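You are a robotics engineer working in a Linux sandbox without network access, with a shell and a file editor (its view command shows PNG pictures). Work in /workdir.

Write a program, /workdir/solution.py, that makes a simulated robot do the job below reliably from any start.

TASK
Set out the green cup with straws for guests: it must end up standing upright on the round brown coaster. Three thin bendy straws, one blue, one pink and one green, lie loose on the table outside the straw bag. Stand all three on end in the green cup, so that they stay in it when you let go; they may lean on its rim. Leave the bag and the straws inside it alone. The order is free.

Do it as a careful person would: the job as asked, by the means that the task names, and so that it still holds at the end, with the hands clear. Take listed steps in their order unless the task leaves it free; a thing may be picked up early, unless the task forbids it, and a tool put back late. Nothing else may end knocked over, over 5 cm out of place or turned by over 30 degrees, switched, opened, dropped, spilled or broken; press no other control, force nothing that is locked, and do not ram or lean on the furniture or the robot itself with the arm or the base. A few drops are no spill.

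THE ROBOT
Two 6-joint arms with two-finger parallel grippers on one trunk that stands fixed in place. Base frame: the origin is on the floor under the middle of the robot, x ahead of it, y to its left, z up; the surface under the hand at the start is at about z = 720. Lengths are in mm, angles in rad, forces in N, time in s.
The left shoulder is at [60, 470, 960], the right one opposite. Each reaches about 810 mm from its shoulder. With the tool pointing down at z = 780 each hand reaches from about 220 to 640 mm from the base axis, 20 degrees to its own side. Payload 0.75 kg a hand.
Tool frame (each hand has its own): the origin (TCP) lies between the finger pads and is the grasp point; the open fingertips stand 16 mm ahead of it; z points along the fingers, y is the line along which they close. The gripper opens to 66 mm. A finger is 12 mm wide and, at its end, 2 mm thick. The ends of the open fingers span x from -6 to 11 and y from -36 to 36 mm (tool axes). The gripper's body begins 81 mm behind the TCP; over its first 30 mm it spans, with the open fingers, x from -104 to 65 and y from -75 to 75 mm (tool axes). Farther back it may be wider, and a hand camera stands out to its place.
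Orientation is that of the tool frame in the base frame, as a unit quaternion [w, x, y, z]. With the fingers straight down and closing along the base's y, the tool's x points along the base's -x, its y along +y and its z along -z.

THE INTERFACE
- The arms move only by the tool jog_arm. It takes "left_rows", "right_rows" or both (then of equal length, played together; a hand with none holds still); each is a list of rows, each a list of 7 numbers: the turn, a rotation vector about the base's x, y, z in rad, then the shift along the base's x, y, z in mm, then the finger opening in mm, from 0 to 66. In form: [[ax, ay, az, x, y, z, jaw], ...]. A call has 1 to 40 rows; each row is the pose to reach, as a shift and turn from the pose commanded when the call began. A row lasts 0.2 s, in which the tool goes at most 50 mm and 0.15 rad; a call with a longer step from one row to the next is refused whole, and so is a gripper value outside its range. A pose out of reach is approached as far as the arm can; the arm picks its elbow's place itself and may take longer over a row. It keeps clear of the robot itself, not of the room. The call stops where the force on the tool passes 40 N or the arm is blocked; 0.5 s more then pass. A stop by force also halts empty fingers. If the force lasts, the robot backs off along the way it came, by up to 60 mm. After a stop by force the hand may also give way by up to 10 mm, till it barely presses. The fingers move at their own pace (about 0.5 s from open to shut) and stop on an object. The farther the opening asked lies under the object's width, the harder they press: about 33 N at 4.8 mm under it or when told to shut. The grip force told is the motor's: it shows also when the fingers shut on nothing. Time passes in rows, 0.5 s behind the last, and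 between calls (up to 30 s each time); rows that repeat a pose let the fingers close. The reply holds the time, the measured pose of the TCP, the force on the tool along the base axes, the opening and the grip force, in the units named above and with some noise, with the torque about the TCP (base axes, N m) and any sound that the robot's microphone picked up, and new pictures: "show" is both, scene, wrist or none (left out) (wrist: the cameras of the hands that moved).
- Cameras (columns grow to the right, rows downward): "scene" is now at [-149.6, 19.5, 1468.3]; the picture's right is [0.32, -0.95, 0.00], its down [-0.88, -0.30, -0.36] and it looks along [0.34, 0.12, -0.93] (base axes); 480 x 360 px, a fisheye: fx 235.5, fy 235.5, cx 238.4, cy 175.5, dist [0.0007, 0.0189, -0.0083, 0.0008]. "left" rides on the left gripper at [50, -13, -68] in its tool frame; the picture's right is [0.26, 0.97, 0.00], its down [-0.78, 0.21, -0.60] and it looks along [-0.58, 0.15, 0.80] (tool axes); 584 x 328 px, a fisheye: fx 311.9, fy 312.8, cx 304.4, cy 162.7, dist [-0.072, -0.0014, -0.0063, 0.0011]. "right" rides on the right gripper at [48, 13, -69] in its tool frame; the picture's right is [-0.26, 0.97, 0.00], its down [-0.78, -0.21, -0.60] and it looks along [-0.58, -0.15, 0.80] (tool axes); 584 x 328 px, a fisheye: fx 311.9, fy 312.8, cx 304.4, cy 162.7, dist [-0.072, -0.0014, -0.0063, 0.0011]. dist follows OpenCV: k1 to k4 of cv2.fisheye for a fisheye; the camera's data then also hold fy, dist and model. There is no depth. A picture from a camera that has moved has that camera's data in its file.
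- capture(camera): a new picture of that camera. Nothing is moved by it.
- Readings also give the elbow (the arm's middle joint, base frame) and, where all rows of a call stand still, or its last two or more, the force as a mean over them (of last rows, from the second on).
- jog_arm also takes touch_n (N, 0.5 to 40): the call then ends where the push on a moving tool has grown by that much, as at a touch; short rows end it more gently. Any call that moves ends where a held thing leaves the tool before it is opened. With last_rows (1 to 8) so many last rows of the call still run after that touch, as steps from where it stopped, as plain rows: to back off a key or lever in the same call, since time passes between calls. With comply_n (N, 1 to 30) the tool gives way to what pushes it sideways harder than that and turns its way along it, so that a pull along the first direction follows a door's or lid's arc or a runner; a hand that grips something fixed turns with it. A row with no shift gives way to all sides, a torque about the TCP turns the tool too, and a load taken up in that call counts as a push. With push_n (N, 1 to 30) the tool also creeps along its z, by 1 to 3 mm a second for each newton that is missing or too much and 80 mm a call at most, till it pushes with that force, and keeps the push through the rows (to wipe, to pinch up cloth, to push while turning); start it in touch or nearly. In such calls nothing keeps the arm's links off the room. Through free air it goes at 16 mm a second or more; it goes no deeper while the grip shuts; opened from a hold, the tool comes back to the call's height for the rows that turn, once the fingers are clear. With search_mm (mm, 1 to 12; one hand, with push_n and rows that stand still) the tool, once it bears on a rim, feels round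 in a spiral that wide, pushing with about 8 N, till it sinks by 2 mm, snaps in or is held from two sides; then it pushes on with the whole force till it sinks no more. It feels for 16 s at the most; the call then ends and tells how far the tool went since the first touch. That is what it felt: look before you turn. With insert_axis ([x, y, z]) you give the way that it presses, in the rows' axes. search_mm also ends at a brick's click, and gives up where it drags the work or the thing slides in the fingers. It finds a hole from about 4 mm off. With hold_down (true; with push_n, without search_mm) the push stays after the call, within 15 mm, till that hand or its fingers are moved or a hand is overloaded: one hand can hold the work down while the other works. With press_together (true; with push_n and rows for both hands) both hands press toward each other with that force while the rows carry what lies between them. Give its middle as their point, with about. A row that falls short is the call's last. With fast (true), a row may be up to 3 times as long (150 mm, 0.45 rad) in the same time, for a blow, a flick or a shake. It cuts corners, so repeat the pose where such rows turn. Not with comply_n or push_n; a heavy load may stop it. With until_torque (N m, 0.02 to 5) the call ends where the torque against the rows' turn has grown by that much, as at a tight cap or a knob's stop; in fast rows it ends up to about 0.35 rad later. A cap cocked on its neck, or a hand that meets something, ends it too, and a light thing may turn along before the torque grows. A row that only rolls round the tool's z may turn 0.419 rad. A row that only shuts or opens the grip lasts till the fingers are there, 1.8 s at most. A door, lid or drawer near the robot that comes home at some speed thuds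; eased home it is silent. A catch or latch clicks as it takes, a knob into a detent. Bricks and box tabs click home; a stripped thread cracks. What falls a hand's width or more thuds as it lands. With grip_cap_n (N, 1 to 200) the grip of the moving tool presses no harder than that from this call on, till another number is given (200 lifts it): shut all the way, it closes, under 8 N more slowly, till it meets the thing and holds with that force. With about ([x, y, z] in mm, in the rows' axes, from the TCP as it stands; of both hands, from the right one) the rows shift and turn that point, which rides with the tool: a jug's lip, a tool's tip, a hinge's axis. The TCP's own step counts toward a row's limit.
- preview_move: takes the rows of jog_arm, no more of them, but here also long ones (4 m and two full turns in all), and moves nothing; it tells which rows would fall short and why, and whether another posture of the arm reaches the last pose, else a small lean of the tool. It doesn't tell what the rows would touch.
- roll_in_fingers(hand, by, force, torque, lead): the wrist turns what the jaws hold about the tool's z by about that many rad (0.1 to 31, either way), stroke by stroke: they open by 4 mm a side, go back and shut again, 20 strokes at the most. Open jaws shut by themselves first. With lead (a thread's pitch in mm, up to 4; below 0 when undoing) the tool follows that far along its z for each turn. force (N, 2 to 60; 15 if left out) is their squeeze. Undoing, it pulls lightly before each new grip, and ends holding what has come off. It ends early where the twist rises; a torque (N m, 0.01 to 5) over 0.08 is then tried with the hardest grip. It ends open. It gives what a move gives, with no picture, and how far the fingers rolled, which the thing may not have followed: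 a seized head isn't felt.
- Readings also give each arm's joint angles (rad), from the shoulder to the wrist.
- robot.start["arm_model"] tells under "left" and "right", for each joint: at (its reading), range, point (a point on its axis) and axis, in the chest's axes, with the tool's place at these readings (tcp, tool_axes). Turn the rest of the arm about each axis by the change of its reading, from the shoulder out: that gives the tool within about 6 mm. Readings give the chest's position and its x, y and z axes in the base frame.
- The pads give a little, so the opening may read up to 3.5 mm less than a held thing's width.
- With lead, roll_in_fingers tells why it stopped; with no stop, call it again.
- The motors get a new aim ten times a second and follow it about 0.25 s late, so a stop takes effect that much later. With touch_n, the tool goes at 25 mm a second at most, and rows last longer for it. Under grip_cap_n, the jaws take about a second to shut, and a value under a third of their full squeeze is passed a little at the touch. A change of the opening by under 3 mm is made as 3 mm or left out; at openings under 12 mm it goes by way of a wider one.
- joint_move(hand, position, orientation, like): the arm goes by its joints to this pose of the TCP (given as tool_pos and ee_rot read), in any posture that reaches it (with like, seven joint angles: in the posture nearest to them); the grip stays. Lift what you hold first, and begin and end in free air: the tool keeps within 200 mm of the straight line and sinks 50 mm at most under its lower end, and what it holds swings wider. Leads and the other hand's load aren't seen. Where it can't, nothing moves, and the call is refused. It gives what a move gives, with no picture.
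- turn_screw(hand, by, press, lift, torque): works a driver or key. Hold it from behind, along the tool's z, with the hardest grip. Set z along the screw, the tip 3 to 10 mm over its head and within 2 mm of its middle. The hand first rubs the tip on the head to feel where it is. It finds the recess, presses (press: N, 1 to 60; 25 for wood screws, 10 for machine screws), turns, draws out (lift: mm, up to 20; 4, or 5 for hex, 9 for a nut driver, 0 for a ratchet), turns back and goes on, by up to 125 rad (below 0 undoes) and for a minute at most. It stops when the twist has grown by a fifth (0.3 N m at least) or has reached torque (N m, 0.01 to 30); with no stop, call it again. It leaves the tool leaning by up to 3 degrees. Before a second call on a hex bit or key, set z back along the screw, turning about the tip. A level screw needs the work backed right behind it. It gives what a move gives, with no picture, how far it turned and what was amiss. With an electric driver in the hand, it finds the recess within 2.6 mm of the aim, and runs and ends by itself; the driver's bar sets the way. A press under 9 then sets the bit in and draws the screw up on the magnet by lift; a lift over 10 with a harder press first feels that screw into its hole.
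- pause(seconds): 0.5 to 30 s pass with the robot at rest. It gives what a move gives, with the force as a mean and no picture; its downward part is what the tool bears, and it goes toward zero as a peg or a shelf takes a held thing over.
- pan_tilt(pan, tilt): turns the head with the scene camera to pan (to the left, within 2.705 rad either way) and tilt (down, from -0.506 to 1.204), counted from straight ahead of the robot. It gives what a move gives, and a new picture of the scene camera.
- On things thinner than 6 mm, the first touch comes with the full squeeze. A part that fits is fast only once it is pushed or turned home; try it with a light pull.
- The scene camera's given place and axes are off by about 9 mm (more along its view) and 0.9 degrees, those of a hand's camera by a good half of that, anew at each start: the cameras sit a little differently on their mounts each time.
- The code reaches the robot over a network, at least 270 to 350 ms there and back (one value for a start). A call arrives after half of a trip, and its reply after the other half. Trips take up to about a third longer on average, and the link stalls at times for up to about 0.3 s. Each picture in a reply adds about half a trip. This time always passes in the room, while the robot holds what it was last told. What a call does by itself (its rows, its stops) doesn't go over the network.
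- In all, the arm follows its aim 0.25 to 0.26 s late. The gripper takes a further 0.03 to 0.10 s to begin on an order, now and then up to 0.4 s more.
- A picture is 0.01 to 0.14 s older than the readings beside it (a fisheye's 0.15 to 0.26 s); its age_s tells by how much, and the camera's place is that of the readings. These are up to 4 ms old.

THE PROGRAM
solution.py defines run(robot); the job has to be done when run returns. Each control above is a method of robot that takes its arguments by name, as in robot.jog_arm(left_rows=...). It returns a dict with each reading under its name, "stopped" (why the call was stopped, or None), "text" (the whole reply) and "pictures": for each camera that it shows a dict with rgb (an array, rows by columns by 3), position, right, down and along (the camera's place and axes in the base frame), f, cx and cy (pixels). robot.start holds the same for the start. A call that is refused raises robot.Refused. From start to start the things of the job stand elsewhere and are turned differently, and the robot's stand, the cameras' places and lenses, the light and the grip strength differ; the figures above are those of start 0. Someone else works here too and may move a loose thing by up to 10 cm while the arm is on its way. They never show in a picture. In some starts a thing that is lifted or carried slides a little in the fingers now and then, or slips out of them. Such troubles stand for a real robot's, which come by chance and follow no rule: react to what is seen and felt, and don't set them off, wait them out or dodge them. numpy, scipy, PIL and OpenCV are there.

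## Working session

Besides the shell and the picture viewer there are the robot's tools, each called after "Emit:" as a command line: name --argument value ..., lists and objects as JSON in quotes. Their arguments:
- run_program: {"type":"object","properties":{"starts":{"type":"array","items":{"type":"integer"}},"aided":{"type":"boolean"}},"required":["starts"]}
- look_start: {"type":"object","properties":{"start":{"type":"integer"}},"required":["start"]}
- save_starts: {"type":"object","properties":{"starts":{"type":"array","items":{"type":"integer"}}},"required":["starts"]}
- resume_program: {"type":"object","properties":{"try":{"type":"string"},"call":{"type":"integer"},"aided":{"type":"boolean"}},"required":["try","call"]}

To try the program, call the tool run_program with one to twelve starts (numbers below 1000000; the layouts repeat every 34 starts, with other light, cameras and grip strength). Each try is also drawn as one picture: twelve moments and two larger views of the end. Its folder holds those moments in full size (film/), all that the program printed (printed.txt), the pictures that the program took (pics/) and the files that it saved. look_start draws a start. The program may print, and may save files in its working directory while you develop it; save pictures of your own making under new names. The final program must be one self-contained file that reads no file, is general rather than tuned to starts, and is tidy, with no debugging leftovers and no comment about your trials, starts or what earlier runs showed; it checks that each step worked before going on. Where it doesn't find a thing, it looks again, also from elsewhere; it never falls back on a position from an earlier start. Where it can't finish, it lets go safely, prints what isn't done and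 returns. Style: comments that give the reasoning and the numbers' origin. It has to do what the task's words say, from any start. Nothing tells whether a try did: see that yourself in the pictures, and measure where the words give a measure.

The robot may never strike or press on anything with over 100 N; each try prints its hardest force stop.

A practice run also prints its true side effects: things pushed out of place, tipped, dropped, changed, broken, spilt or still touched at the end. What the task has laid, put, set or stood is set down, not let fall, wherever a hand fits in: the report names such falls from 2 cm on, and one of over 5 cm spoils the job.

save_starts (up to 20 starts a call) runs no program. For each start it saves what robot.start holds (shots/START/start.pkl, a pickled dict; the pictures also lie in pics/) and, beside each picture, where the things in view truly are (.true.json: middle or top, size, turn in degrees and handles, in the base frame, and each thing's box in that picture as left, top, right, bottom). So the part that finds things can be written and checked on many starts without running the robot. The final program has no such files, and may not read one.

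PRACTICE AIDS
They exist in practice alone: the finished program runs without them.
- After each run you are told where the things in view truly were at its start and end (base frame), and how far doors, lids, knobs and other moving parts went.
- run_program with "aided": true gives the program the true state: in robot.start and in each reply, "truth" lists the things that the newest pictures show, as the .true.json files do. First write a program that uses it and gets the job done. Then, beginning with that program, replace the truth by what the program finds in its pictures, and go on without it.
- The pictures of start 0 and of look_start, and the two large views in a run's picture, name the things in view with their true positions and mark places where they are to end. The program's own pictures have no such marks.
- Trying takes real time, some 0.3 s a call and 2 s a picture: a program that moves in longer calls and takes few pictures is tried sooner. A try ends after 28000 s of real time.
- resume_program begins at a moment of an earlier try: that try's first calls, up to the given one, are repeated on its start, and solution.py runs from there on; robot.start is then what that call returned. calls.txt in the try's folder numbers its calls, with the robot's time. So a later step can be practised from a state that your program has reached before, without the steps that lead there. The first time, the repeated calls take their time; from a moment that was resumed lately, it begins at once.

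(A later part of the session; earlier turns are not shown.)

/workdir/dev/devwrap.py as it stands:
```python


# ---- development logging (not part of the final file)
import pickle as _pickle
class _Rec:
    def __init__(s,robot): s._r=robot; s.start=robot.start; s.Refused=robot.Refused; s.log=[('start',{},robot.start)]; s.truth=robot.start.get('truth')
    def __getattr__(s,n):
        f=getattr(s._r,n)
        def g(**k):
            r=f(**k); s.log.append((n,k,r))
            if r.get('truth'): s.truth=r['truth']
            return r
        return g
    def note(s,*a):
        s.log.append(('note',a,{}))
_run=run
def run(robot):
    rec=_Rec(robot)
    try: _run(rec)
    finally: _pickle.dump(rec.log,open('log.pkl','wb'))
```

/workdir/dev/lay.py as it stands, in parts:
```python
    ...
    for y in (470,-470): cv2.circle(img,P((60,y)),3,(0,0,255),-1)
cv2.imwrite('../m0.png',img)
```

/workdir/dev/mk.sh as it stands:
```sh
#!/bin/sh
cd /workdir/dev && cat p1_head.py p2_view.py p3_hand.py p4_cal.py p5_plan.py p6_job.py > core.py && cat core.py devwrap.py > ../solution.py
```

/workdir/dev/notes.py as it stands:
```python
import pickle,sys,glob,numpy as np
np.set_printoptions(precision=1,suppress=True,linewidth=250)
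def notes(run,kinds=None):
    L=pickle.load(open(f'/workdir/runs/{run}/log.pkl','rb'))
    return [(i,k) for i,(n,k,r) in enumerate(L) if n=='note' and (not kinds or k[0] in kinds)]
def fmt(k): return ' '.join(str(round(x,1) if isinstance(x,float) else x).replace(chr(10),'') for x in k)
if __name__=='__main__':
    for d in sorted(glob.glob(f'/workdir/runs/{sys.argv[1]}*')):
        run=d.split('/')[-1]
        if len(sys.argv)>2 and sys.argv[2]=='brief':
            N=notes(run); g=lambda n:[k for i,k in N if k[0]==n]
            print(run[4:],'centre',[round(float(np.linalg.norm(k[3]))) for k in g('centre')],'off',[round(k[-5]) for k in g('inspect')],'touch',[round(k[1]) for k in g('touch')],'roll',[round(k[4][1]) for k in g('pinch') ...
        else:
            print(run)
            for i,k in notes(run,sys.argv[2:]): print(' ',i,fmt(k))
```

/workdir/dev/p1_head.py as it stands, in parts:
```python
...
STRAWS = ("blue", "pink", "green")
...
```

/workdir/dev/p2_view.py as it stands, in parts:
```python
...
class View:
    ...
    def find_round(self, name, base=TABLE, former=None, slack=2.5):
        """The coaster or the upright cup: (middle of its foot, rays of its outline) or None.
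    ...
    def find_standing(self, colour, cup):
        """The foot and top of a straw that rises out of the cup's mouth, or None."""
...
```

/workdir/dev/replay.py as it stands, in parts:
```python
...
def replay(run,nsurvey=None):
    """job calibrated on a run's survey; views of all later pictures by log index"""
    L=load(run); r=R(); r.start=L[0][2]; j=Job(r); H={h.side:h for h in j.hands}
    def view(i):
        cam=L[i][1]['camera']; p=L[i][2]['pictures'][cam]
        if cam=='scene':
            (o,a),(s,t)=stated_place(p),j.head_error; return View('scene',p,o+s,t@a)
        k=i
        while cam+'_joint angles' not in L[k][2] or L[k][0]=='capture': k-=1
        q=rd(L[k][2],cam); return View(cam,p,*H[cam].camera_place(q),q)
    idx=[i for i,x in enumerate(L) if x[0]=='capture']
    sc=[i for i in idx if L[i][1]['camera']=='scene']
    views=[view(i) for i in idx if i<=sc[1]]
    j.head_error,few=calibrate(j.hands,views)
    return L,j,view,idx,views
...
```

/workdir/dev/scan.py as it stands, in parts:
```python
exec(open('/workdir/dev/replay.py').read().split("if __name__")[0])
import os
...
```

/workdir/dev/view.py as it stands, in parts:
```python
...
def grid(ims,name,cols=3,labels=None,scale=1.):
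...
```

Emit:
run_program --starts '[9,25,26,27]'

```text
start 9: the program ran to its end; ended at 698 s after 339 calls; force stops 0; side effects: none; picture: runs/030_start9/film.png
truly, at the start (base frame, mm): green straw cup middle [663.0, 131.0, 772.0], turned 20.0 degrees; coaster middle [493.0, -112.0, 723.0], turned -13.0 degrees; short bendy straw middle [523.0, 51.0, 723.0], turned 88.0 degrees; short bendy straw middle [410.0, -316.0, 723.0], turned 5.0 degrees; short bendy straw middle [477.0, -272.0, 723.0], turned -175.0 degrees; tumbler middle [670.0, -386.0, 766.0], turned -90.0 degrees; teaspoon middle [650.0, -506.0, 727.0], turned -10.0 degrees; tumbler middle [780.0, -376.0, 766.0], turned -90.0 degrees
truly, at the end (base frame, mm): green straw cup middle [491.0, -105.0, 778.0], turned 22.0 degrees; coaster middle [493.0, -112.0, 723.0], turned -13.0 degrees; short bendy straw middle [496.0, -87.0, 811.0], turned 66.0 degrees; green cup top [495.0, -112.0, 730.0], turned 22.0 degrees; short bendy straw middle [524.0, -115.0, 813.0], turned 31.0 degrees; short bendy straw middle [513.0, -128.0, 811.0], turned 124.0 degrees; near loop of the green cup middle [477.0, -157.0, 799.0], turned to 3.1 degrees (shut 0.0, open 160.0)
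truly, parts that move: near loop of the green cup turns from 0 (shut) to 160 (open) degrees: 0 at the start, 0 to 4 on the way, 3.1 at the end; far loop of the green cup turns from 0 (shut) to 160 (open) degrees: 0 at the start, 0 to 4.7 on the way, 4.7 at the end
INJECT hand-over
INJECT drop at [374. -29. 883.]
Setback: dropped
Done.

start 25: the program ran to its end; ended at 576 s after 276 calls; force stops 0; side effects: none; picture: runs/030_start25/film.png
truly, at the start (base frame, mm): green straw cup middle [464.0, 154.0, 772.0], turned 42.0 degrees; coaster middle [538.0, -27.0, 723.0], turned 31.0 degrees; short bendy straw middle [359.0, 181.0, 723.0], turned -91.0 degrees; green cup top [470.0, 149.0, 724.0], turned 42.0 degrees; short bendy straw middle [268.0, 37.0, 723.0], turned -44.0 degrees; short bendy straw middle [298.0, -140.0, 723.0], turned -90.0 degrees; far loop of the green cup middle [472.0, 196.0, 793.0], turned to 0.0 degrees (shut 0.0, open 160.0); near loop of the green cup middle [468.0, 102.0, 793.0], turned to 0.0 degrees (shut 0.0, open 160.0); tumbler middle [548.0, -250.0, 766.0], turned -90.0 degrees; tumbler middle [658.0, -240.0, 766.0], turned -90.0 degrees; teaspoon middle [528.0, -370.0, 727.0], turned -10.0 degrees; tumbler middle [663.0, -340.0, 766.0], turned -90.0 degrees
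truly, at the end (base frame, mm): green straw cup middle [533.0, -26.0, 778.0], turned 59.0 degrees; coaster middle [538.0, -27.0, 723.0], turned 31.0 degrees; short bendy straw middle [557.0, -46.0, 811.0], turned 115.0 degrees; green cup top [540.0, -29.0, 730.0], turned 59.0 degrees; short bendy straw middle [563.0, -20.0, 811.0], turned 0.0 degrees; short bendy straw middle [345.0, -130.0, 723.0], turned -137.0 degrees; teaspoon middle [528.0, -370.0, 727.0], turned -10.0 degrees; sponge middle [518.0, -620.0, 736.0]; tumbler middle [548.0, -250.0, 766.0], turned -90.0 degrees; water jug middle [649.0, -500.0, 825.0], turned -110.0 degrees; lid middle [578.0, -750.0, 951.0], turned -90.0 degrees; lid middle [668.0, -660.0, 998.0], turned -90.0 degrees
truly, parts that move: far loop of the green cup turns from 0 (shut) to 160 (open) degrees: 0 at the start, 0 to 0.3 on the way, 0.3 at the end; near loop of the green cup turns from 0 (shut) to 160 (open) degrees: 0 at the start, 0 to 0.3 on the way, 0.3 at the end
INJECT hand-over
INJECT drop at [402. -71. 870.]
Setback: dropped
Done.

start 26: the program ran to its end; ended at 717 s after 347 calls; force stops 0; side effects: none; picture: runs/030_start26/film.png
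truly, at the start (base frame, mm): green straw cup middle [676.0, 217.0, 772.0], turned 160.0 degrees; coaster middle [495.0, -6.0, 723.0], turned -5.0 degrees; short bendy straw middle [394.0, 150.0, 723.0], turned 69.0 degrees; short bendy straw middle [293.0, -183.0, 723.0], turned -74.0 degrees; short bendy straw middle [352.0, -140.0, 723.0], turned -90.0 degrees; tumbler middle [602.0, -250.0, 766.0], turned -90.0 degrees; teaspoon middle [582.0, -370.0, 727.0], turned -10.0 degrees; tumbler middle [712.0, -240.0, 766.0], turned -90.0 degrees; tumbler middle [717.0, -340.0, 766.0], turned -90.0 degrees
truly, at the end (base frame, mm): green straw cup middle [493.0, -16.0, 778.0], turned 142.0 degrees; coaster middle [495.0, -6.0, 723.0], turned -5.0 degrees; short bendy straw middle [523.0, -3.0, 812.0], turned -19.0 degrees; green cup top [497.0, -9.0, 730.0], turned 142.0 degrees; short bendy straw middle [499.0, -37.0, 813.0], turned -50.0 degrees; short bendy straw middle [506.0, 12.0, 810.0], turned 74.0 degrees; teaspoon middle [582.0, -370.0, 727.0], turned -10.0 degrees; sponge middle [572.0, -620.0, 736.0]
truly, parts that move: far loop of the green cup turns from 0 (shut) to 160 (open) degrees: 0 at the start, 0 to 3.1 on the way, 2.9 at the end; near loop of the green cup turns from 0 (shut) to 160 (open) degrees: 0 at the start, 0 to 2.6 on the way, 2 at the end
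INJECT hand-over
INJECT drop at [ 458. -203.  846.]
Setback: dropped
Done.

start 27: the program ran to its end; ended at 220 s after 104 calls; force stops 0; side effects: none; picture: runs/030_start27/film.png
truly, at the start (base frame, mm): green straw cup middle [669.0, 167.0, 772.0], turned 26.0 degrees; coaster middle [520.0, 18.0, 723.0], turned -74.0 degrees; short bendy straw middle [418.0, 169.0, 723.0], turned 17.0 degrees; short bendy straw middle [260.0, -132.0, 723.0], turned 72.0 degrees; short bendy straw middle [475.0, -166.0, 723.0], turned -138.0 degrees; far loop of the green cup middle [688.0, 206.0, 793.0], turned to 0.0 degrees (shut 0.0, open 160.0); tumbler middle [618.0, -300.0, 766.0], turned -90.0 degrees; straw bag middle [704.0, 332.0, 731.0]; tumbler middle [728.0, -290.0, 766.0], turned -90.0 degrees; teaspoon middle [598.0, -420.0, 727.0], turned -10.0 degrees
truly, at the end (base frame, mm): green straw cup middle [735.0, 163.0, 772.0], turned 26.0 degrees; coaster middle [520.0, 18.0, 723.0], turned -74.0 degrees; short bendy straw middle [418.0, 169.0, 723.0], turned 17.0 degrees; short bendy straw middle [260.0, -132.0, 723.0], turned 72.0 degrees; short bendy straw middle [475.0, -166.0, 723.0], turned -138.0 degrees
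truly, parts that move: far loop of the green cup turns from 0 (shut) to 160 (open) degrees: 0 at the start, 0 to 0 on the way, 0 at the end; near loop of the green cup turns from 0 (shut) to 160 (open) degrees: 0 at the start, 0 to 0 on the way, 0 at the end
Setback: the cup is not under the hand any more
Setback: no hand can take the cup to the coaster
Setback: no hand can take the cup to the coaster
Setback: no hand can take the cup to the coaster
Setback: no hand can take the cup to the coaster
Setback: no hand can take the cup to the coaster
Not done: the cup is not on the coaster; the blue straw is not in the cup; the pink straw is not in the cup; the green straw is not in the cup
```

```bash
cd /workdir/dev; python3 notes.py 030_start25 pinch inspect over; cat > q.py <<'E'
exec(open('/workdir/dev/replay.py').read().split("if __name__")[0])
L,j,view,idx,views=replay('030_start25')
ims=[];lab=[]
N=[i for i,x in enumerate(L) if x[0]=='note' and x[1][0]=='inspect']
for i in idx:
    if i>N[2] and L[i][1]['camera']!='scene' and any(0<n-i<6 for n in N):
        v=view(i); c=v.find_round('cup',726)
        print(i,[(k,None if (e:=v.find_standing(k,c[0])) is None else (e[1]-c[0]).round()) for k in STRAWS] if c else None)
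        ims.append(L[i][2]['pictures'][v.camera]['rgb']); lab.append(str(i))
grid(ims,'../m0.png',2,lab,.9)
E
python3 q.py
```

```text
030_start25
  93 inspect 2.1 2 [536.2 -30.1] 0 3
  104 pinch blue l 25 [15.  0.]  [ 0.5 -0. ]
  134 inspect 2.3 2 [536.2 -30.1] 0 3
  145 pinch blue r 25 [15.  0.]  [0.1 0. ]
  168 over -30.0 True -0.7 [ 2.9 -1.6]
  187 inspect 1.7 2 [536.2 -30.1] 1 2
  199 pinch green l 25 [15.  0.]  [-0.1  0. ]
  238 inspect 2.0 2 [536.2 -30.1] 2 1
  249 pinch pink l 25 [0. 0.]  [0.3 0.3]
  275 over 0.0 True -0.5 [ 1.1 -2.1]
  294 inspect 1.9 2 [536.2 -30.1] 3 0
234 [('blue', array([ 35., -73., 163.])), ('pink', None), ('green', array([-65.,  44., 174.]))]
236 [('blue', None), ('pink', None), ('green', array([-34., -73., 162.]))]
290 [('blue', array([ 40., -70., 163.])), ('pink', array([ 80.,   6., 163.])), ('green', array([-54.,  52., 179.]))]
292 [('blue', array([ 46., -66., 162.])), ('pink', array([ 79.,   6., 165.])), ('green', array([-40., -70., 163.]))]
```

View /workdir/m0.png

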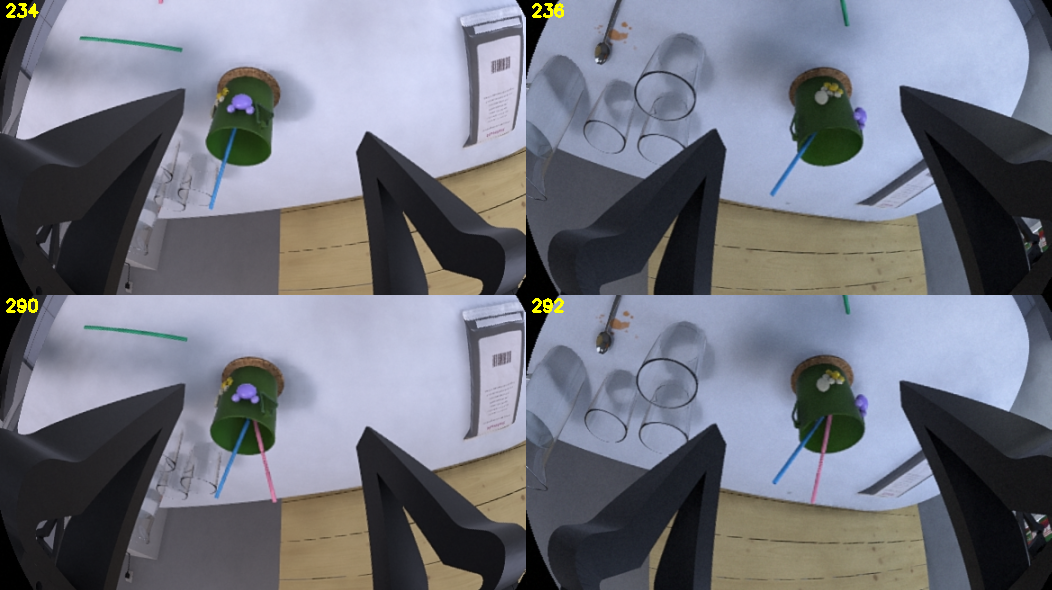

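```bash
cd /workdir/dev && ./mk.sh; wc -l p*.py core.py devwrap.py; cat p1_head.py; cat p2_view.py
```

```text
   127 p1_head.py
   310 p2_view.py
   181 p3_hand.py
   134 p4_cal.py
   170 p5_plan.py
   596 p6_job.py
  1518 core.py
    20 devwrap.py
  3056 total
"""Set the green cup on the cork coaster and stand the three loose straws in it.

Lengths are in mm and angles in rad, in the base frame unless a name says otherwise.
"""
import math
from collections import Counter
from contextlib import suppress
from itertools import combinations, product

import cv2
import numpy as np
from scipy.ndimage import map_coordinates
from scipy.optimize import least_squares
from scipy.spatial.transform import Rotation

# ---------------------------------------------------------------------------------------------
# The things of the job (sizes as measured on them)

TABLE = 720.0
CUP_RADIUS, CUP_HEIGHT, CUP_WALL, CUP_FLOOR = 42.5, 103.0, 2.5, 4.0
COASTER_RADIUS, COASTER_HEIGHT = 50.0, 6.0
SHAPE = {"cup": (CUP_RADIUS, CUP_HEIGHT), "coaster": (COASTER_RADIUS, COASTER_HEIGHT)}
# The cup's outside bears a purple figure and, at these angles round from it, two loops.
FIGURE_REACH, FIGURE_HEIGHT = 54.0, 69.0
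ORNAMENTS = np.radians([0.0, -36.0, 144.0])
GLASS_RADIUS, GLASS_HEIGHT = 38.5, 92.0
STRAW_LENGTH, STRAW_RADIUS = 197.0, 3.0
STRAWS = ("blue", "pink", "green")
STRAY = 140.0  # someone may move a thing by 100 mm; what is found much farther off is something else
# Hues in degrees, once the table's own colour is taken for white (see View).
HUE = {"coaster": 5, "cup": 60, "green": 125, "blue": 172, "figure": 227, "pink": 318}

# ---------------------------------------------------------------------------------------------
# The robot (link lengths and ranges as in robot.start["arm_model"])

SIDES = ("left", "right")
OTHER = {"left": "right", "right": "left"}
OUTWARD = {"left": 1.0, "right": -1.0}
UPPER_ARM, FOREARM, HAND, CRANK = 305.85, 300.0, 199.7, 0.196
# The joints' ranges less 0.1; the elbow and the wrist also keep away from their straight
# postures, near which a small step of the tool takes a large one of the joints.
JOINT_LOW = np.array([-2.95, -1.7, 0.6, -2.95, 0.25, -2.95])
JOINT_HIGH = np.array([2.95, 1.12, 3.0, 2.95, 2.1, 2.95])
PLAY = np.radians([0.1, 0.9, 0.25, 0.15, 0.2, 0.15])  # by how much friction holds each joint back
FLANGE = np.array([[0.0, 0, 1], [0, 1, 0], [-1, 0, 0]])  # tool axes in the last link's axes
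DOWN = np.diag([-1.0, 1.0, -1.0])                        # fingers down, camera facing ahead
UP = np.array([0.0, 0.0, 1.0])
OPEN = 66.0
# Outlines of the fingertips as the hand's camera sees them (tool x and z on the gripping face): a
# point of the upper edge, the two corners of the end, a point of the lower edge.
NEAR_FINGER = np.array([[20.5, -17.0], [8.5, 16.0], [-1.7, 16.0], [-3.5, 2.0]])
FAR_FINGER = np.array([[13.8, -7.0], [8.5, 16.0], [-1.7, 16.0], [-5.2, 0.5]])
PADS = np.array([3.4, 0.0, 14.0])  # where the fingertips hold a straw, in the tool frame


def rot_x(a):
    c, s = math.cos(a), math.sin(a)
    return np.array([[1, 0, 0], [0, c, -s], [0, s, c]])


def rot_y(a):
    c, s = math.cos(a), math.sin(a)
    return np.array([[c, 0, s], [0, 1, 0], [-s, 0, c]])


def rot_z(a):
    c, s = math.cos(a), math.sin(a)
    return np.array([[c, -s, 0], [s, c, 0], [0, 0, 1]])


def turn(vector):
    """Rotation matrix of a rotation vector."""
    return cv2.Rodrigues(np.array(vector, float))[0]


def turn_vector(matrix):
    return Rotation.from_matrix(matrix).as_rotvec()


def unit(v):
    return v / np.linalg.norm(v, axis=-1, keepdims=True)


def heading(angle):
    return np.array([math.cos(angle), math.sin(angle), 0.0])


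def wrap(angle):
    return (angle + math.pi) % (2 * math.pi) - math.pi


def tool_axes(yaw, pitch=0.0, roll=0.0):
    """Fingers down with the camera facing along yaw; pitch swings them that way, roll sideways."""
    return rot_z(yaw) @ rot_y(-pitch) @ rot_x(roll) @ DOWN


def shoulder(side):
    return np.array([60.0, 470.0 * OUTWARD[side], 960.0])


def forward(side, q):
    """TCP, tool axes, elbow and wrist for six joint angles (the left arm mirrors the right)."""
    s = -OUTWARD[side]
    waist = rot_z(s * q[0])
    elbow = shoulder(side) + UPPER_ARM * (waist @ rot_y(q[1] + CRANK))[:, 2]
    forearm = waist @ rot_y(q[1] + q[2] - math.pi / 2)
    wrist = elbow + FOREARM * forearm[:, 0]
    axes = forearm @ rot_x(s * q[3]) @ rot_y(q[4]) @ rot_x(s * q[5]) @ FLANGE
    return wrist + HAND * axes[:, 2], axes, elbow, wrist


def inverse(side, tcp, axes):
    """Joint angles with the elbow up and the wrist bent forward, or None beyond reach."""
    s = -OUTWARD[side]
    x, y, z = tcp - HAND * axes[:, 2] - shoulder(side)
    span = math.sqrt(x * x + y * y + z * z)
    if not 120 < span < UPPER_ARM + FOREARM - 1:
        return None
    yaw, rise = math.atan2(y, x), math.asin(z / span)
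    lift = math.acos((UPPER_ARM**2 + span**2 - FOREARM**2) / (2 * UPPER_ARM * span)) + rise
    droop = math.acos((FOREARM**2 + span**2 - UPPER_ARM**2) / (2 * FOREARM * span)) - rise
    m = (rot_z(yaw) @ rot_y(droop)).T @ axes @ FLANGE.T
    return np.array([s * yaw, math.pi / 2 - lift - CRANK, droop + lift + CRANK,
                     s * math.atan2(m[1, 0], -m[2, 0]), math.acos(max(-1, min(1, m[0, 0]))),
                     s * math.atan2(m[0, 1], m[0, 2])])


# ---------------------------------------------------------------------------------------------
# Pictures

def sample(image, pixels):
    """Bilinear values of a one-channel image; 0 outside it."""
    return map_coordinates(image, [pixels[..., 1], pixels[..., 0]], order=1)


def edge_near(image, pixels, normals, reach):
    """Shift each pixel along its normal onto the dark-to-bright edge, to a part of a pixel."""
    steps = np.arange(-reach, reach + 0.1, 0.25)
    profile = sample(image, pixels[:, None] + steps[None, :, None] * normals[:, None])
    weight = np.maximum(np.diff(profile, axis=1), 0) ** 2
    return pixels + normals * (weight @ (steps[1:] - 0.125) / (weight.sum(1) + 1e-6))[:, None]


def cylinder_miss(origin, rays, foot, radius, height):
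    """By how much each ray passes outside an upright cylinder, and how far away that is."""
    sink = np.minimum(rays[:, 2], -1e-3)
    near, far = (foot[2] + height - origin[2]) / sink, (foot[2] - origin[2]) / sink
    offset, flat = origin[:2] - foot[:2], rays[:, :2]
    way = np.clip(-(flat @ offset) / ((flat**2).sum(1) + 1e-9), near, far)
    return np.linalg.norm(offset + flat * way[:, None], axis=1) - radius, way


def on_level(origin, rays, z):
    """Where rays meet the level z; rays that do not sink land very far away."""
    return origin + rays * ((z - origin[2]) / np.minimum(rays[..., 2], -1e-3))[..., None]


def stated_place(picture):
    """A camera's place and axes as the robot states them, with the rounding taken out."""
    u, _, vt = np.linalg.svd(np.stack([picture["right"], picture["down"], picture["along"]], 1))
    return np.array(picture["position"], float), u @ vt


def in_work_area(p):
    """The part of the table that the hands can reach, with a rim to spare."""
    return 100 < p[0] < 850 and abs(p[1]) < 600


class Streak:
    """A straight stripe in a picture: its two end rays, and what lies just beyond each end."""

    def __init__(self, ends, beyond, width):
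        self.ends, self.beyond, self.width = ends, beyond, width
        self.normal = unit(np.cross(ends[0], ends[1]))


class View:
    """One picture, taken from a known place, with its colours told against the white table."""

    def __init__(self, camera, picture, origin, axes, joints=None):
        self.camera, self.joints, self.origin, self.axes = camera, joints, origin, axes
        self.focal = np.array([picture["f"], picture.get("fy", picture["f"])], float)
        self.centre = np.array([picture["cx"], picture["cy"]], float)
        self.dist = np.array(picture.get("dist", np.zeros(4)), float)
        self.fine = camera != "scene"  # from the head, a straw is hardly two pixels wide
        rgb = cv2.GaussianBlur(np.asarray(picture["rgb"], np.float32), (0, 0), 0.8)
        self.size = np.array(rgb.shape[1::-1])
        self.rgb = rgb / self._table_colour(rgb)
        self.level = self.rgb.mean(2)
        # Logarithms make the colour independent of shade; the 0.05 tames grain in the dark.
        red, green, blue = np.moveaxis(np.log(self.rgb + 0.05), 2, 0)
        u, v = (red - blue) / math.sqrt(2), (2 * green - red - blue) / math.sqrt(6)
        self.hue, self.strength = np.degrees(np.arctan2(v, u)), np.hypot(u, v)
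        self.bare = ((self.strength < 0.16) & (self.level > 0.42)).astype(np.float32)
        self.black = ((self.strength < 0.2) & (self.level < 0.36)).astype(np.float32)

    def _table_colour(self, rgb):
        """The table is the brightest large thing where the work area is expected."""
        x, y = np.meshgrid(np.arange(200.0, 800, 8), np.arange(-400.0, 400, 8))
        pixels = self.project(np.stack([x.ravel(), y.ravel(), np.full(x.size, TABLE)], 1))
        pixels = np.unique(pixels[self.contains(pixels)].astype(int), axis=0)
        colours = rgb[pixels[:, 1], pixels[:, 0]] if len(pixels) > 300 else rgb.reshape(-1, 3)
        blue = colours[:, 2]  # the channel in which the wooden wall is dark
        return np.maximum(np.median(colours[blue >= np.percentile(blue, 70)], axis=0), 20)

    def _bend(self, angle):
        return 1 + sum(k * angle ** (2 * i + 2) for i, k in enumerate(self.dist))

    def project_local(self, v):
        """Pixels of points given in the camera's axes (OpenCV's fisheye model)."""
        off_axis = np.linalg.norm(v[..., :2], axis=-1, keepdims=True) + 1e-9
        angle = np.minimum(np.arctan2(off_axis, v[..., 2:]), 1.5)
        return self.centre + self.focal * angle * self._bend(angle) * v[..., :2] / off_axis

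    def project(self, points):
        return self.project_local((points - self.origin) @ self.axes)

    def rays(self, pixels):
        """Unit rays of pixels in the camera's axes."""
        v = (pixels - self.centre) / self.focal
        angle = bent = np.linalg.norm(v, axis=-1, keepdims=True) + 1e-9
        for _ in range(8):
            angle = bent / self._bend(angle)
        return np.concatenate([np.sin(angle) * v / bent, np.cos(angle)], axis=-1)

    def contains(self, pixels, border=2):
        return np.all((pixels >= border) & (pixels < self.size - 1 - border), axis=-1)

    def coloured(self, name, hue_range, strength):
        off_hue = np.abs((self.hue - HUE[name] + 180) % 360 - 180)
        return ((off_hue < hue_range) & (self.strength > strength)).astype(np.uint8)

    @staticmethod
    def patches(mask, least):
        """Connected patches of a mask, largest first, as masks."""
        count, labels, stats, _ = cv2.connectedComponentsWithStats(mask)
        order = sorted(range(1, count), key=lambda k: -stats[k, cv2.CC_STAT_AREA])
        return [labels == k for k in order[:12] if stats[k, cv2.CC_STAT_AREA] >= least]

    def _outline(self, patch):
        """Rays along a patch's edge, only where it borders on bare table and so is not hidden."""
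        contours = cv2.findContours(patch.astype(np.uint8), cv2.RETR_EXTERNAL,
                                    cv2.CHAIN_APPROX_NONE)[0]
        ring = max(contours, key=len)[:, 0].astype(float)
        along = np.roll(ring, -3, axis=0) - np.roll(ring, 3, axis=0) + 1e-6
        normals = unit(np.stack([-along[:, 1], along[:, 0]], 1))
        reach = 4.0 if self.fine else 3.0
        free = (sample(self.bare, ring + reach * normals) > 0.9) & self.contains(ring, 6)
        return self.rays(edge_near(self.rgb[..., 2], ring[free], normals[free], reach))

    def find_round(self, name, base=TABLE, former=None, slack=2.5):
        """The coaster or the upright cup: (middle of its foot, rays of its outline) or None.

        The thing's known shape is slid over the table until it fits a patch of its colour; that
        rejects the stain, the sponge and the bottle, and copes with a part being hidden.
        """
        mask = self.coloured(name, 14, 0.27) if name == "coaster" else self.coloured(name, 24, 0.25)
        patches = self.patches(mask, 200 if self.fine else 60)
        # A finger, a straw or the dark inside of the cup may cut the thing's patch in two.
        groups = [*combinations(patches, 1), *combinations(patches[:3], 2)]
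        fits = [self._fit_round(group, *SHAPE[name], base, slack) for group in groups]
        fits = [fit for fit in fits if fit and (former is None or math.dist(fit[1], former) < STRAY)]
        return max(fits, key=lambda fit: fit[0])[1:] if fits else None

    def _fit_round(self, patches, radius, height, base, slack):
        """An upright cylinder fitted to patches: (length that fits, foot, outline) or None."""
        inside = np.argwhere(np.any(patches, axis=0))[:, ::-1].astype(float)
        area, inside = len(inside), self.rays(inside[::max(1, len(inside) // 60)]) @ self.axes.T
        guess = on_level(self.origin, unit(inside.mean(0)), base + height / 2)
        distance = np.linalg.norm(guess - self.origin)
        pixel, close = distance / self.focal[0], distance < 300
        if (self.origin[2] < base + height + 15 or not in_work_area(guess)
                or not 500 < area * pixel**2 < (50000 if close else 20000)):
            return None
        outline = np.vstack([self._outline(patch) for patch in patches])
        if len(outline) * pixel < 90:  # under a third of the way round fixes no place
            return None
        edge = outline @ self.axes.T

        def miss(foot, rays):
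            return cylinder_miss(self.origin, rays, foot, radius, height)[0]

        def misfit(foot):
            return (np.minimum(np.abs(miss(foot, edge[::3])), 10).mean()
                    + np.clip(miss(foot, inside), 0, 10).mean())

        # From close by, a few mm of error in the camera's height change the outline's size; there
        # the height is fitted too, else it is tied to the base.
        tie = np.full(len(edge), 0.05 if close else 5.0)
        foot = min((np.r_[guess[:2] + d, base] for d in product(range(-48, 49, 8), repeat=2)), key=misfit)
        foot = least_squares(lambda f: np.r_[miss(f, edge), tie * (f[2] - base)], foot,
                             loss="cauchy", f_scale=slack / 2).x
        fits = np.abs(miss(foot, edge)) < max(slack, pixel)
        if fits.mean() < 0.6 or (miss(foot, inside) < 6).mean() < 0.9 or abs(foot[2] - base) > 18:
            return None
        # One straight side alone fits anywhere along the line of sight: the outline has to face
        # different ways, at least as much as an arc of 50 degrees does.
        facing = np.stack([miss(foot + d, edge[fits]) - miss(foot, edge[fits]) for d in np.eye(3)[:2]])
        if np.linalg.eigvalsh(facing @ facing.T / fits.sum())[0] < 0.06:
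            return None
        return fits.sum() * pixel, np.r_[foot[:2], base], outline[fits]

    def streaks(self, colour):
        """Straight stripes of a straw's colour, largest first; pieces in one line are joined."""
        tint = self.strength * np.cos(np.radians(self.hue - HUE[colour]))
        # Taking away whatever is wider than a straw removes the bluish floor and shadows.
        kernel = np.ones((45, 45) if self.fine else (7, 7), np.uint8)
        thin = cv2.morphologyEx(np.maximum(tint, 0), cv2.MORPH_TOPHAT, kernel)
        least = 0.17 if self.fine else 0.085
        mask = self.coloured(colour, 22, least) & (thin > least) & (self.level > 0.14)
        pieces = [np.argwhere(p)[:, ::-1] for p in self.patches(mask, 25 if self.fine else 10)]
        found = []
        while pieces:
            pixels = pieces.pop(0)
            rays = self.rays(pixels)
            _, spread, (middle, along, normal) = np.linalg.svd(rays, full_matrices=False)
            if spread[1] < 2.5 * spread[2]:
                continue
            width = math.sqrt(12 / len(rays)) * spread[2]  # of an evenly filled stripe
            in_line = [np.abs(self.rays(p) @ normal).mean() < 0.8 * width for p in pieces]
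            pixels = np.vstack([pixels] + [p for p, yes in zip(pieces, in_line) if yes])
            pieces = [p for p, yes in zip(pieces, in_line) if not yes]
            found.append(self._streak(pixels, tint, width))
        return found

    def _streak(self, pixels, tint, width):
        rays = self.rays(pixels)
        weight = np.sqrt(tint[pixels[:, 1], pixels[:, 0]])[:, None]
        middle, along, _ = np.linalg.svd(rays * weight, full_matrices=False)[2]
        middle = middle * np.sign(middle[2])
        angles = np.arctan2(rays @ along, rays @ middle)
        ends, beyond = [], []
        for limit, way in ((angles.min(), -1), (angles.max(), 1)):
            # The true end lies where the colour has faded to half, whatever the blur.
            steps = limit + way * np.arange(-10, 8.1, 0.25) / self.focal[0]
            line = np.outer(np.cos(steps), middle) + np.outer(np.sin(steps), along)
            trace = self.project_local(line)
            profile = sample(tint * self.level, trace)
            strong = np.nonzero(profile[:49] >= 0.5 * np.median(profile[:24]))[0]
            ends.append(line[strong[-1] if len(strong) else 40])
            past = trace[52:]
            if not self.contains(past).all() or sample(self.black, past).mean() > 0.3:
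                beyond.append("hidden")
            else:
                beyond.append("table" if sample(self.bare, past).mean() > 0.7 else "thing")
        return Streak(np.array(ends), beyond, width)

    def find_lying(self, colour, slack=15, former=None, cup=None):
        """A straw on the table: (visible ends, which of them are true ends, streak) or None.

        Near its former place, a straw is recognised on weaker evidence. Given a cup that it may be
        standing in, what points into the cup's mouth is left out.
        """
        for streak in self.streaks(colour):
            rays = streak.ends @ self.axes.T
            if cup is not None:
                mouth = cup + CUP_HEIGHT * UP - self.origin
                if (abs(mouth @ self.axes @ streak.normal) < CUP_RADIUS + 10
                        and np.linalg.norm(np.cross(mouth, rays), axis=1).max() < 0.75 * STRAW_LENGTH):
                    continue
            ends = on_level(self.origin, rays, TABLE + STRAW_RADIUS)
            width = streak.width * np.linalg.norm(ends - self.origin, axis=1).mean()
            true = [b == "table" for b in streak.beyond]
            near = former is not None and math.dist(ends.mean(0), former.mean(0)) < STRAY
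            shortest, off = (20, 35) if near else (40, slack)
            if (in_work_area(ends.mean(0)) and 3 < width < (14 if self.fine else 20)
                    and (STRAW_LENGTH - off if all(true) else shortest) < math.dist(*ends) < STRAW_LENGTH + off):
                return ends, true, streak
        return None

    def whole_straw(self, found, former=None):
        """Both ends of a lying straw that may be partly hidden.

        The nearer end is the surer one: the far end, seen at a flat angle, may be 15 mm off.
        """
        ends, true, _ = found
        along, hidden = unit(ends[1] - ends[0]), STRAW_LENGTH - math.dist(*ends)
        near = int(np.linalg.norm(ends - self.origin, axis=1).argmin())
        by_end = ends + np.outer((0.5, -0.5), STRAW_LENGTH * along)
        middle = ends.mean(0)
        if true[near] or hidden < 5:
            middle = by_end[near]
        elif former is not None:
            room = hidden / 2 + 15
            middle += np.clip((former.mean(0) - middle) @ along, -room, room) * along
        elif true[1 - near]:
            middle = by_end[1 - near]
        return middle + np.outer((-0.5, 0.5), STRAW_LENGTH * along)

    def find_standing(self, colour, cup):
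        """The foot and top of a straw that rises out of the cup's mouth, or None."""
        # The ways to rest: on the rim, with the foot at the opposite wall or on its way there.
        azimuth, skew, slid = np.reshape(np.meshgrid(np.radians(range(0, 360, 5)),
                                                     np.radians(range(-60, 61, 20)),
                                                     (1.0, 0.6, 0.2)), (3, -1, 1))
        inner = CUP_RADIUS - CUP_WALL - STRAW_RADIUS
        rims, feet = (cup + np.hstack([r * np.cos(a), r * np.sin(a), 0 * a + z]) for r, a, z in
                      ((inner, azimuth, CUP_HEIGHT), (-inner * slid, azimuth + skew, CUP_FLOOR)))
        tops = feet + STRAW_LENGTH * unit(rims - feet)
        for streak in self.streaks(colour):
            rays = streak.ends @ self.axes.T
            mouth = on_level(self.origin, np.linspace(*rays, 21), cup[2] + CUP_HEIGHT)
            radii = np.linalg.norm((mouth - cup)[:, :2], axis=1)
            # A straw on the table behind the cup ends at the mouth's edge and never shows in it.
            if (radii < inner - 3).sum() < 3 or min(radii[0], radii[-1]) > CUP_RADIUS + 4:
                continue
            miss = (np.abs((rims - self.origin) @ self.axes @ streak.normal)
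                    + np.linalg.norm(np.cross(tops[:, None] - self.origin, rays), axis=2).min(1)
                    + (3 * np.abs(skew) + 6 * (1 - slid))[:, 0])
            if miss.min() < 20:
                return np.array([feet[miss.argmin()], tops[miss.argmin()]])
        return None

    def find_held(self, colour, pose):
        """The direction, in the tool frame, of the long part of a pinched straw, or None.

        The straw can pivot between the pads, but not leave the plane between them.
        """
        eye = (self.origin - pose[0]) @ pose[1]
        for streak in self.streaks(colour):
            rays = streak.ends @ self.axes.T @ pose[1]
            near, far = sorted(eye - rays * (eye[1] / rays[:, 1:2]) - PADS, key=np.linalg.norm)
            along = unit(far - near)
            if np.linalg.norm(np.cross(near, along)) < 25 and 60 < math.dist(near, far) < 1.3 * STRAW_LENGTH:
                return along
        return None

    def find_figure(self, cup):
        """The direction in which the purple figure sticks out of the cup, or None."""
        for patch in self.patches(self.coloured("figure", 22, 0.2) & (self.level > 0.2), 25):
            ray = unit(self.rays(np.argwhere(patch)[:, ::-1]).mean(0)) @ self.axes.T
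            out = on_level(self.origin, ray, cup[2] + FIGURE_HEIGHT) - cup
            if abs(math.hypot(*out[:2]) - FIGURE_REACH) < 16:
                return math.atan2(out[1], out[0])
        return None
```

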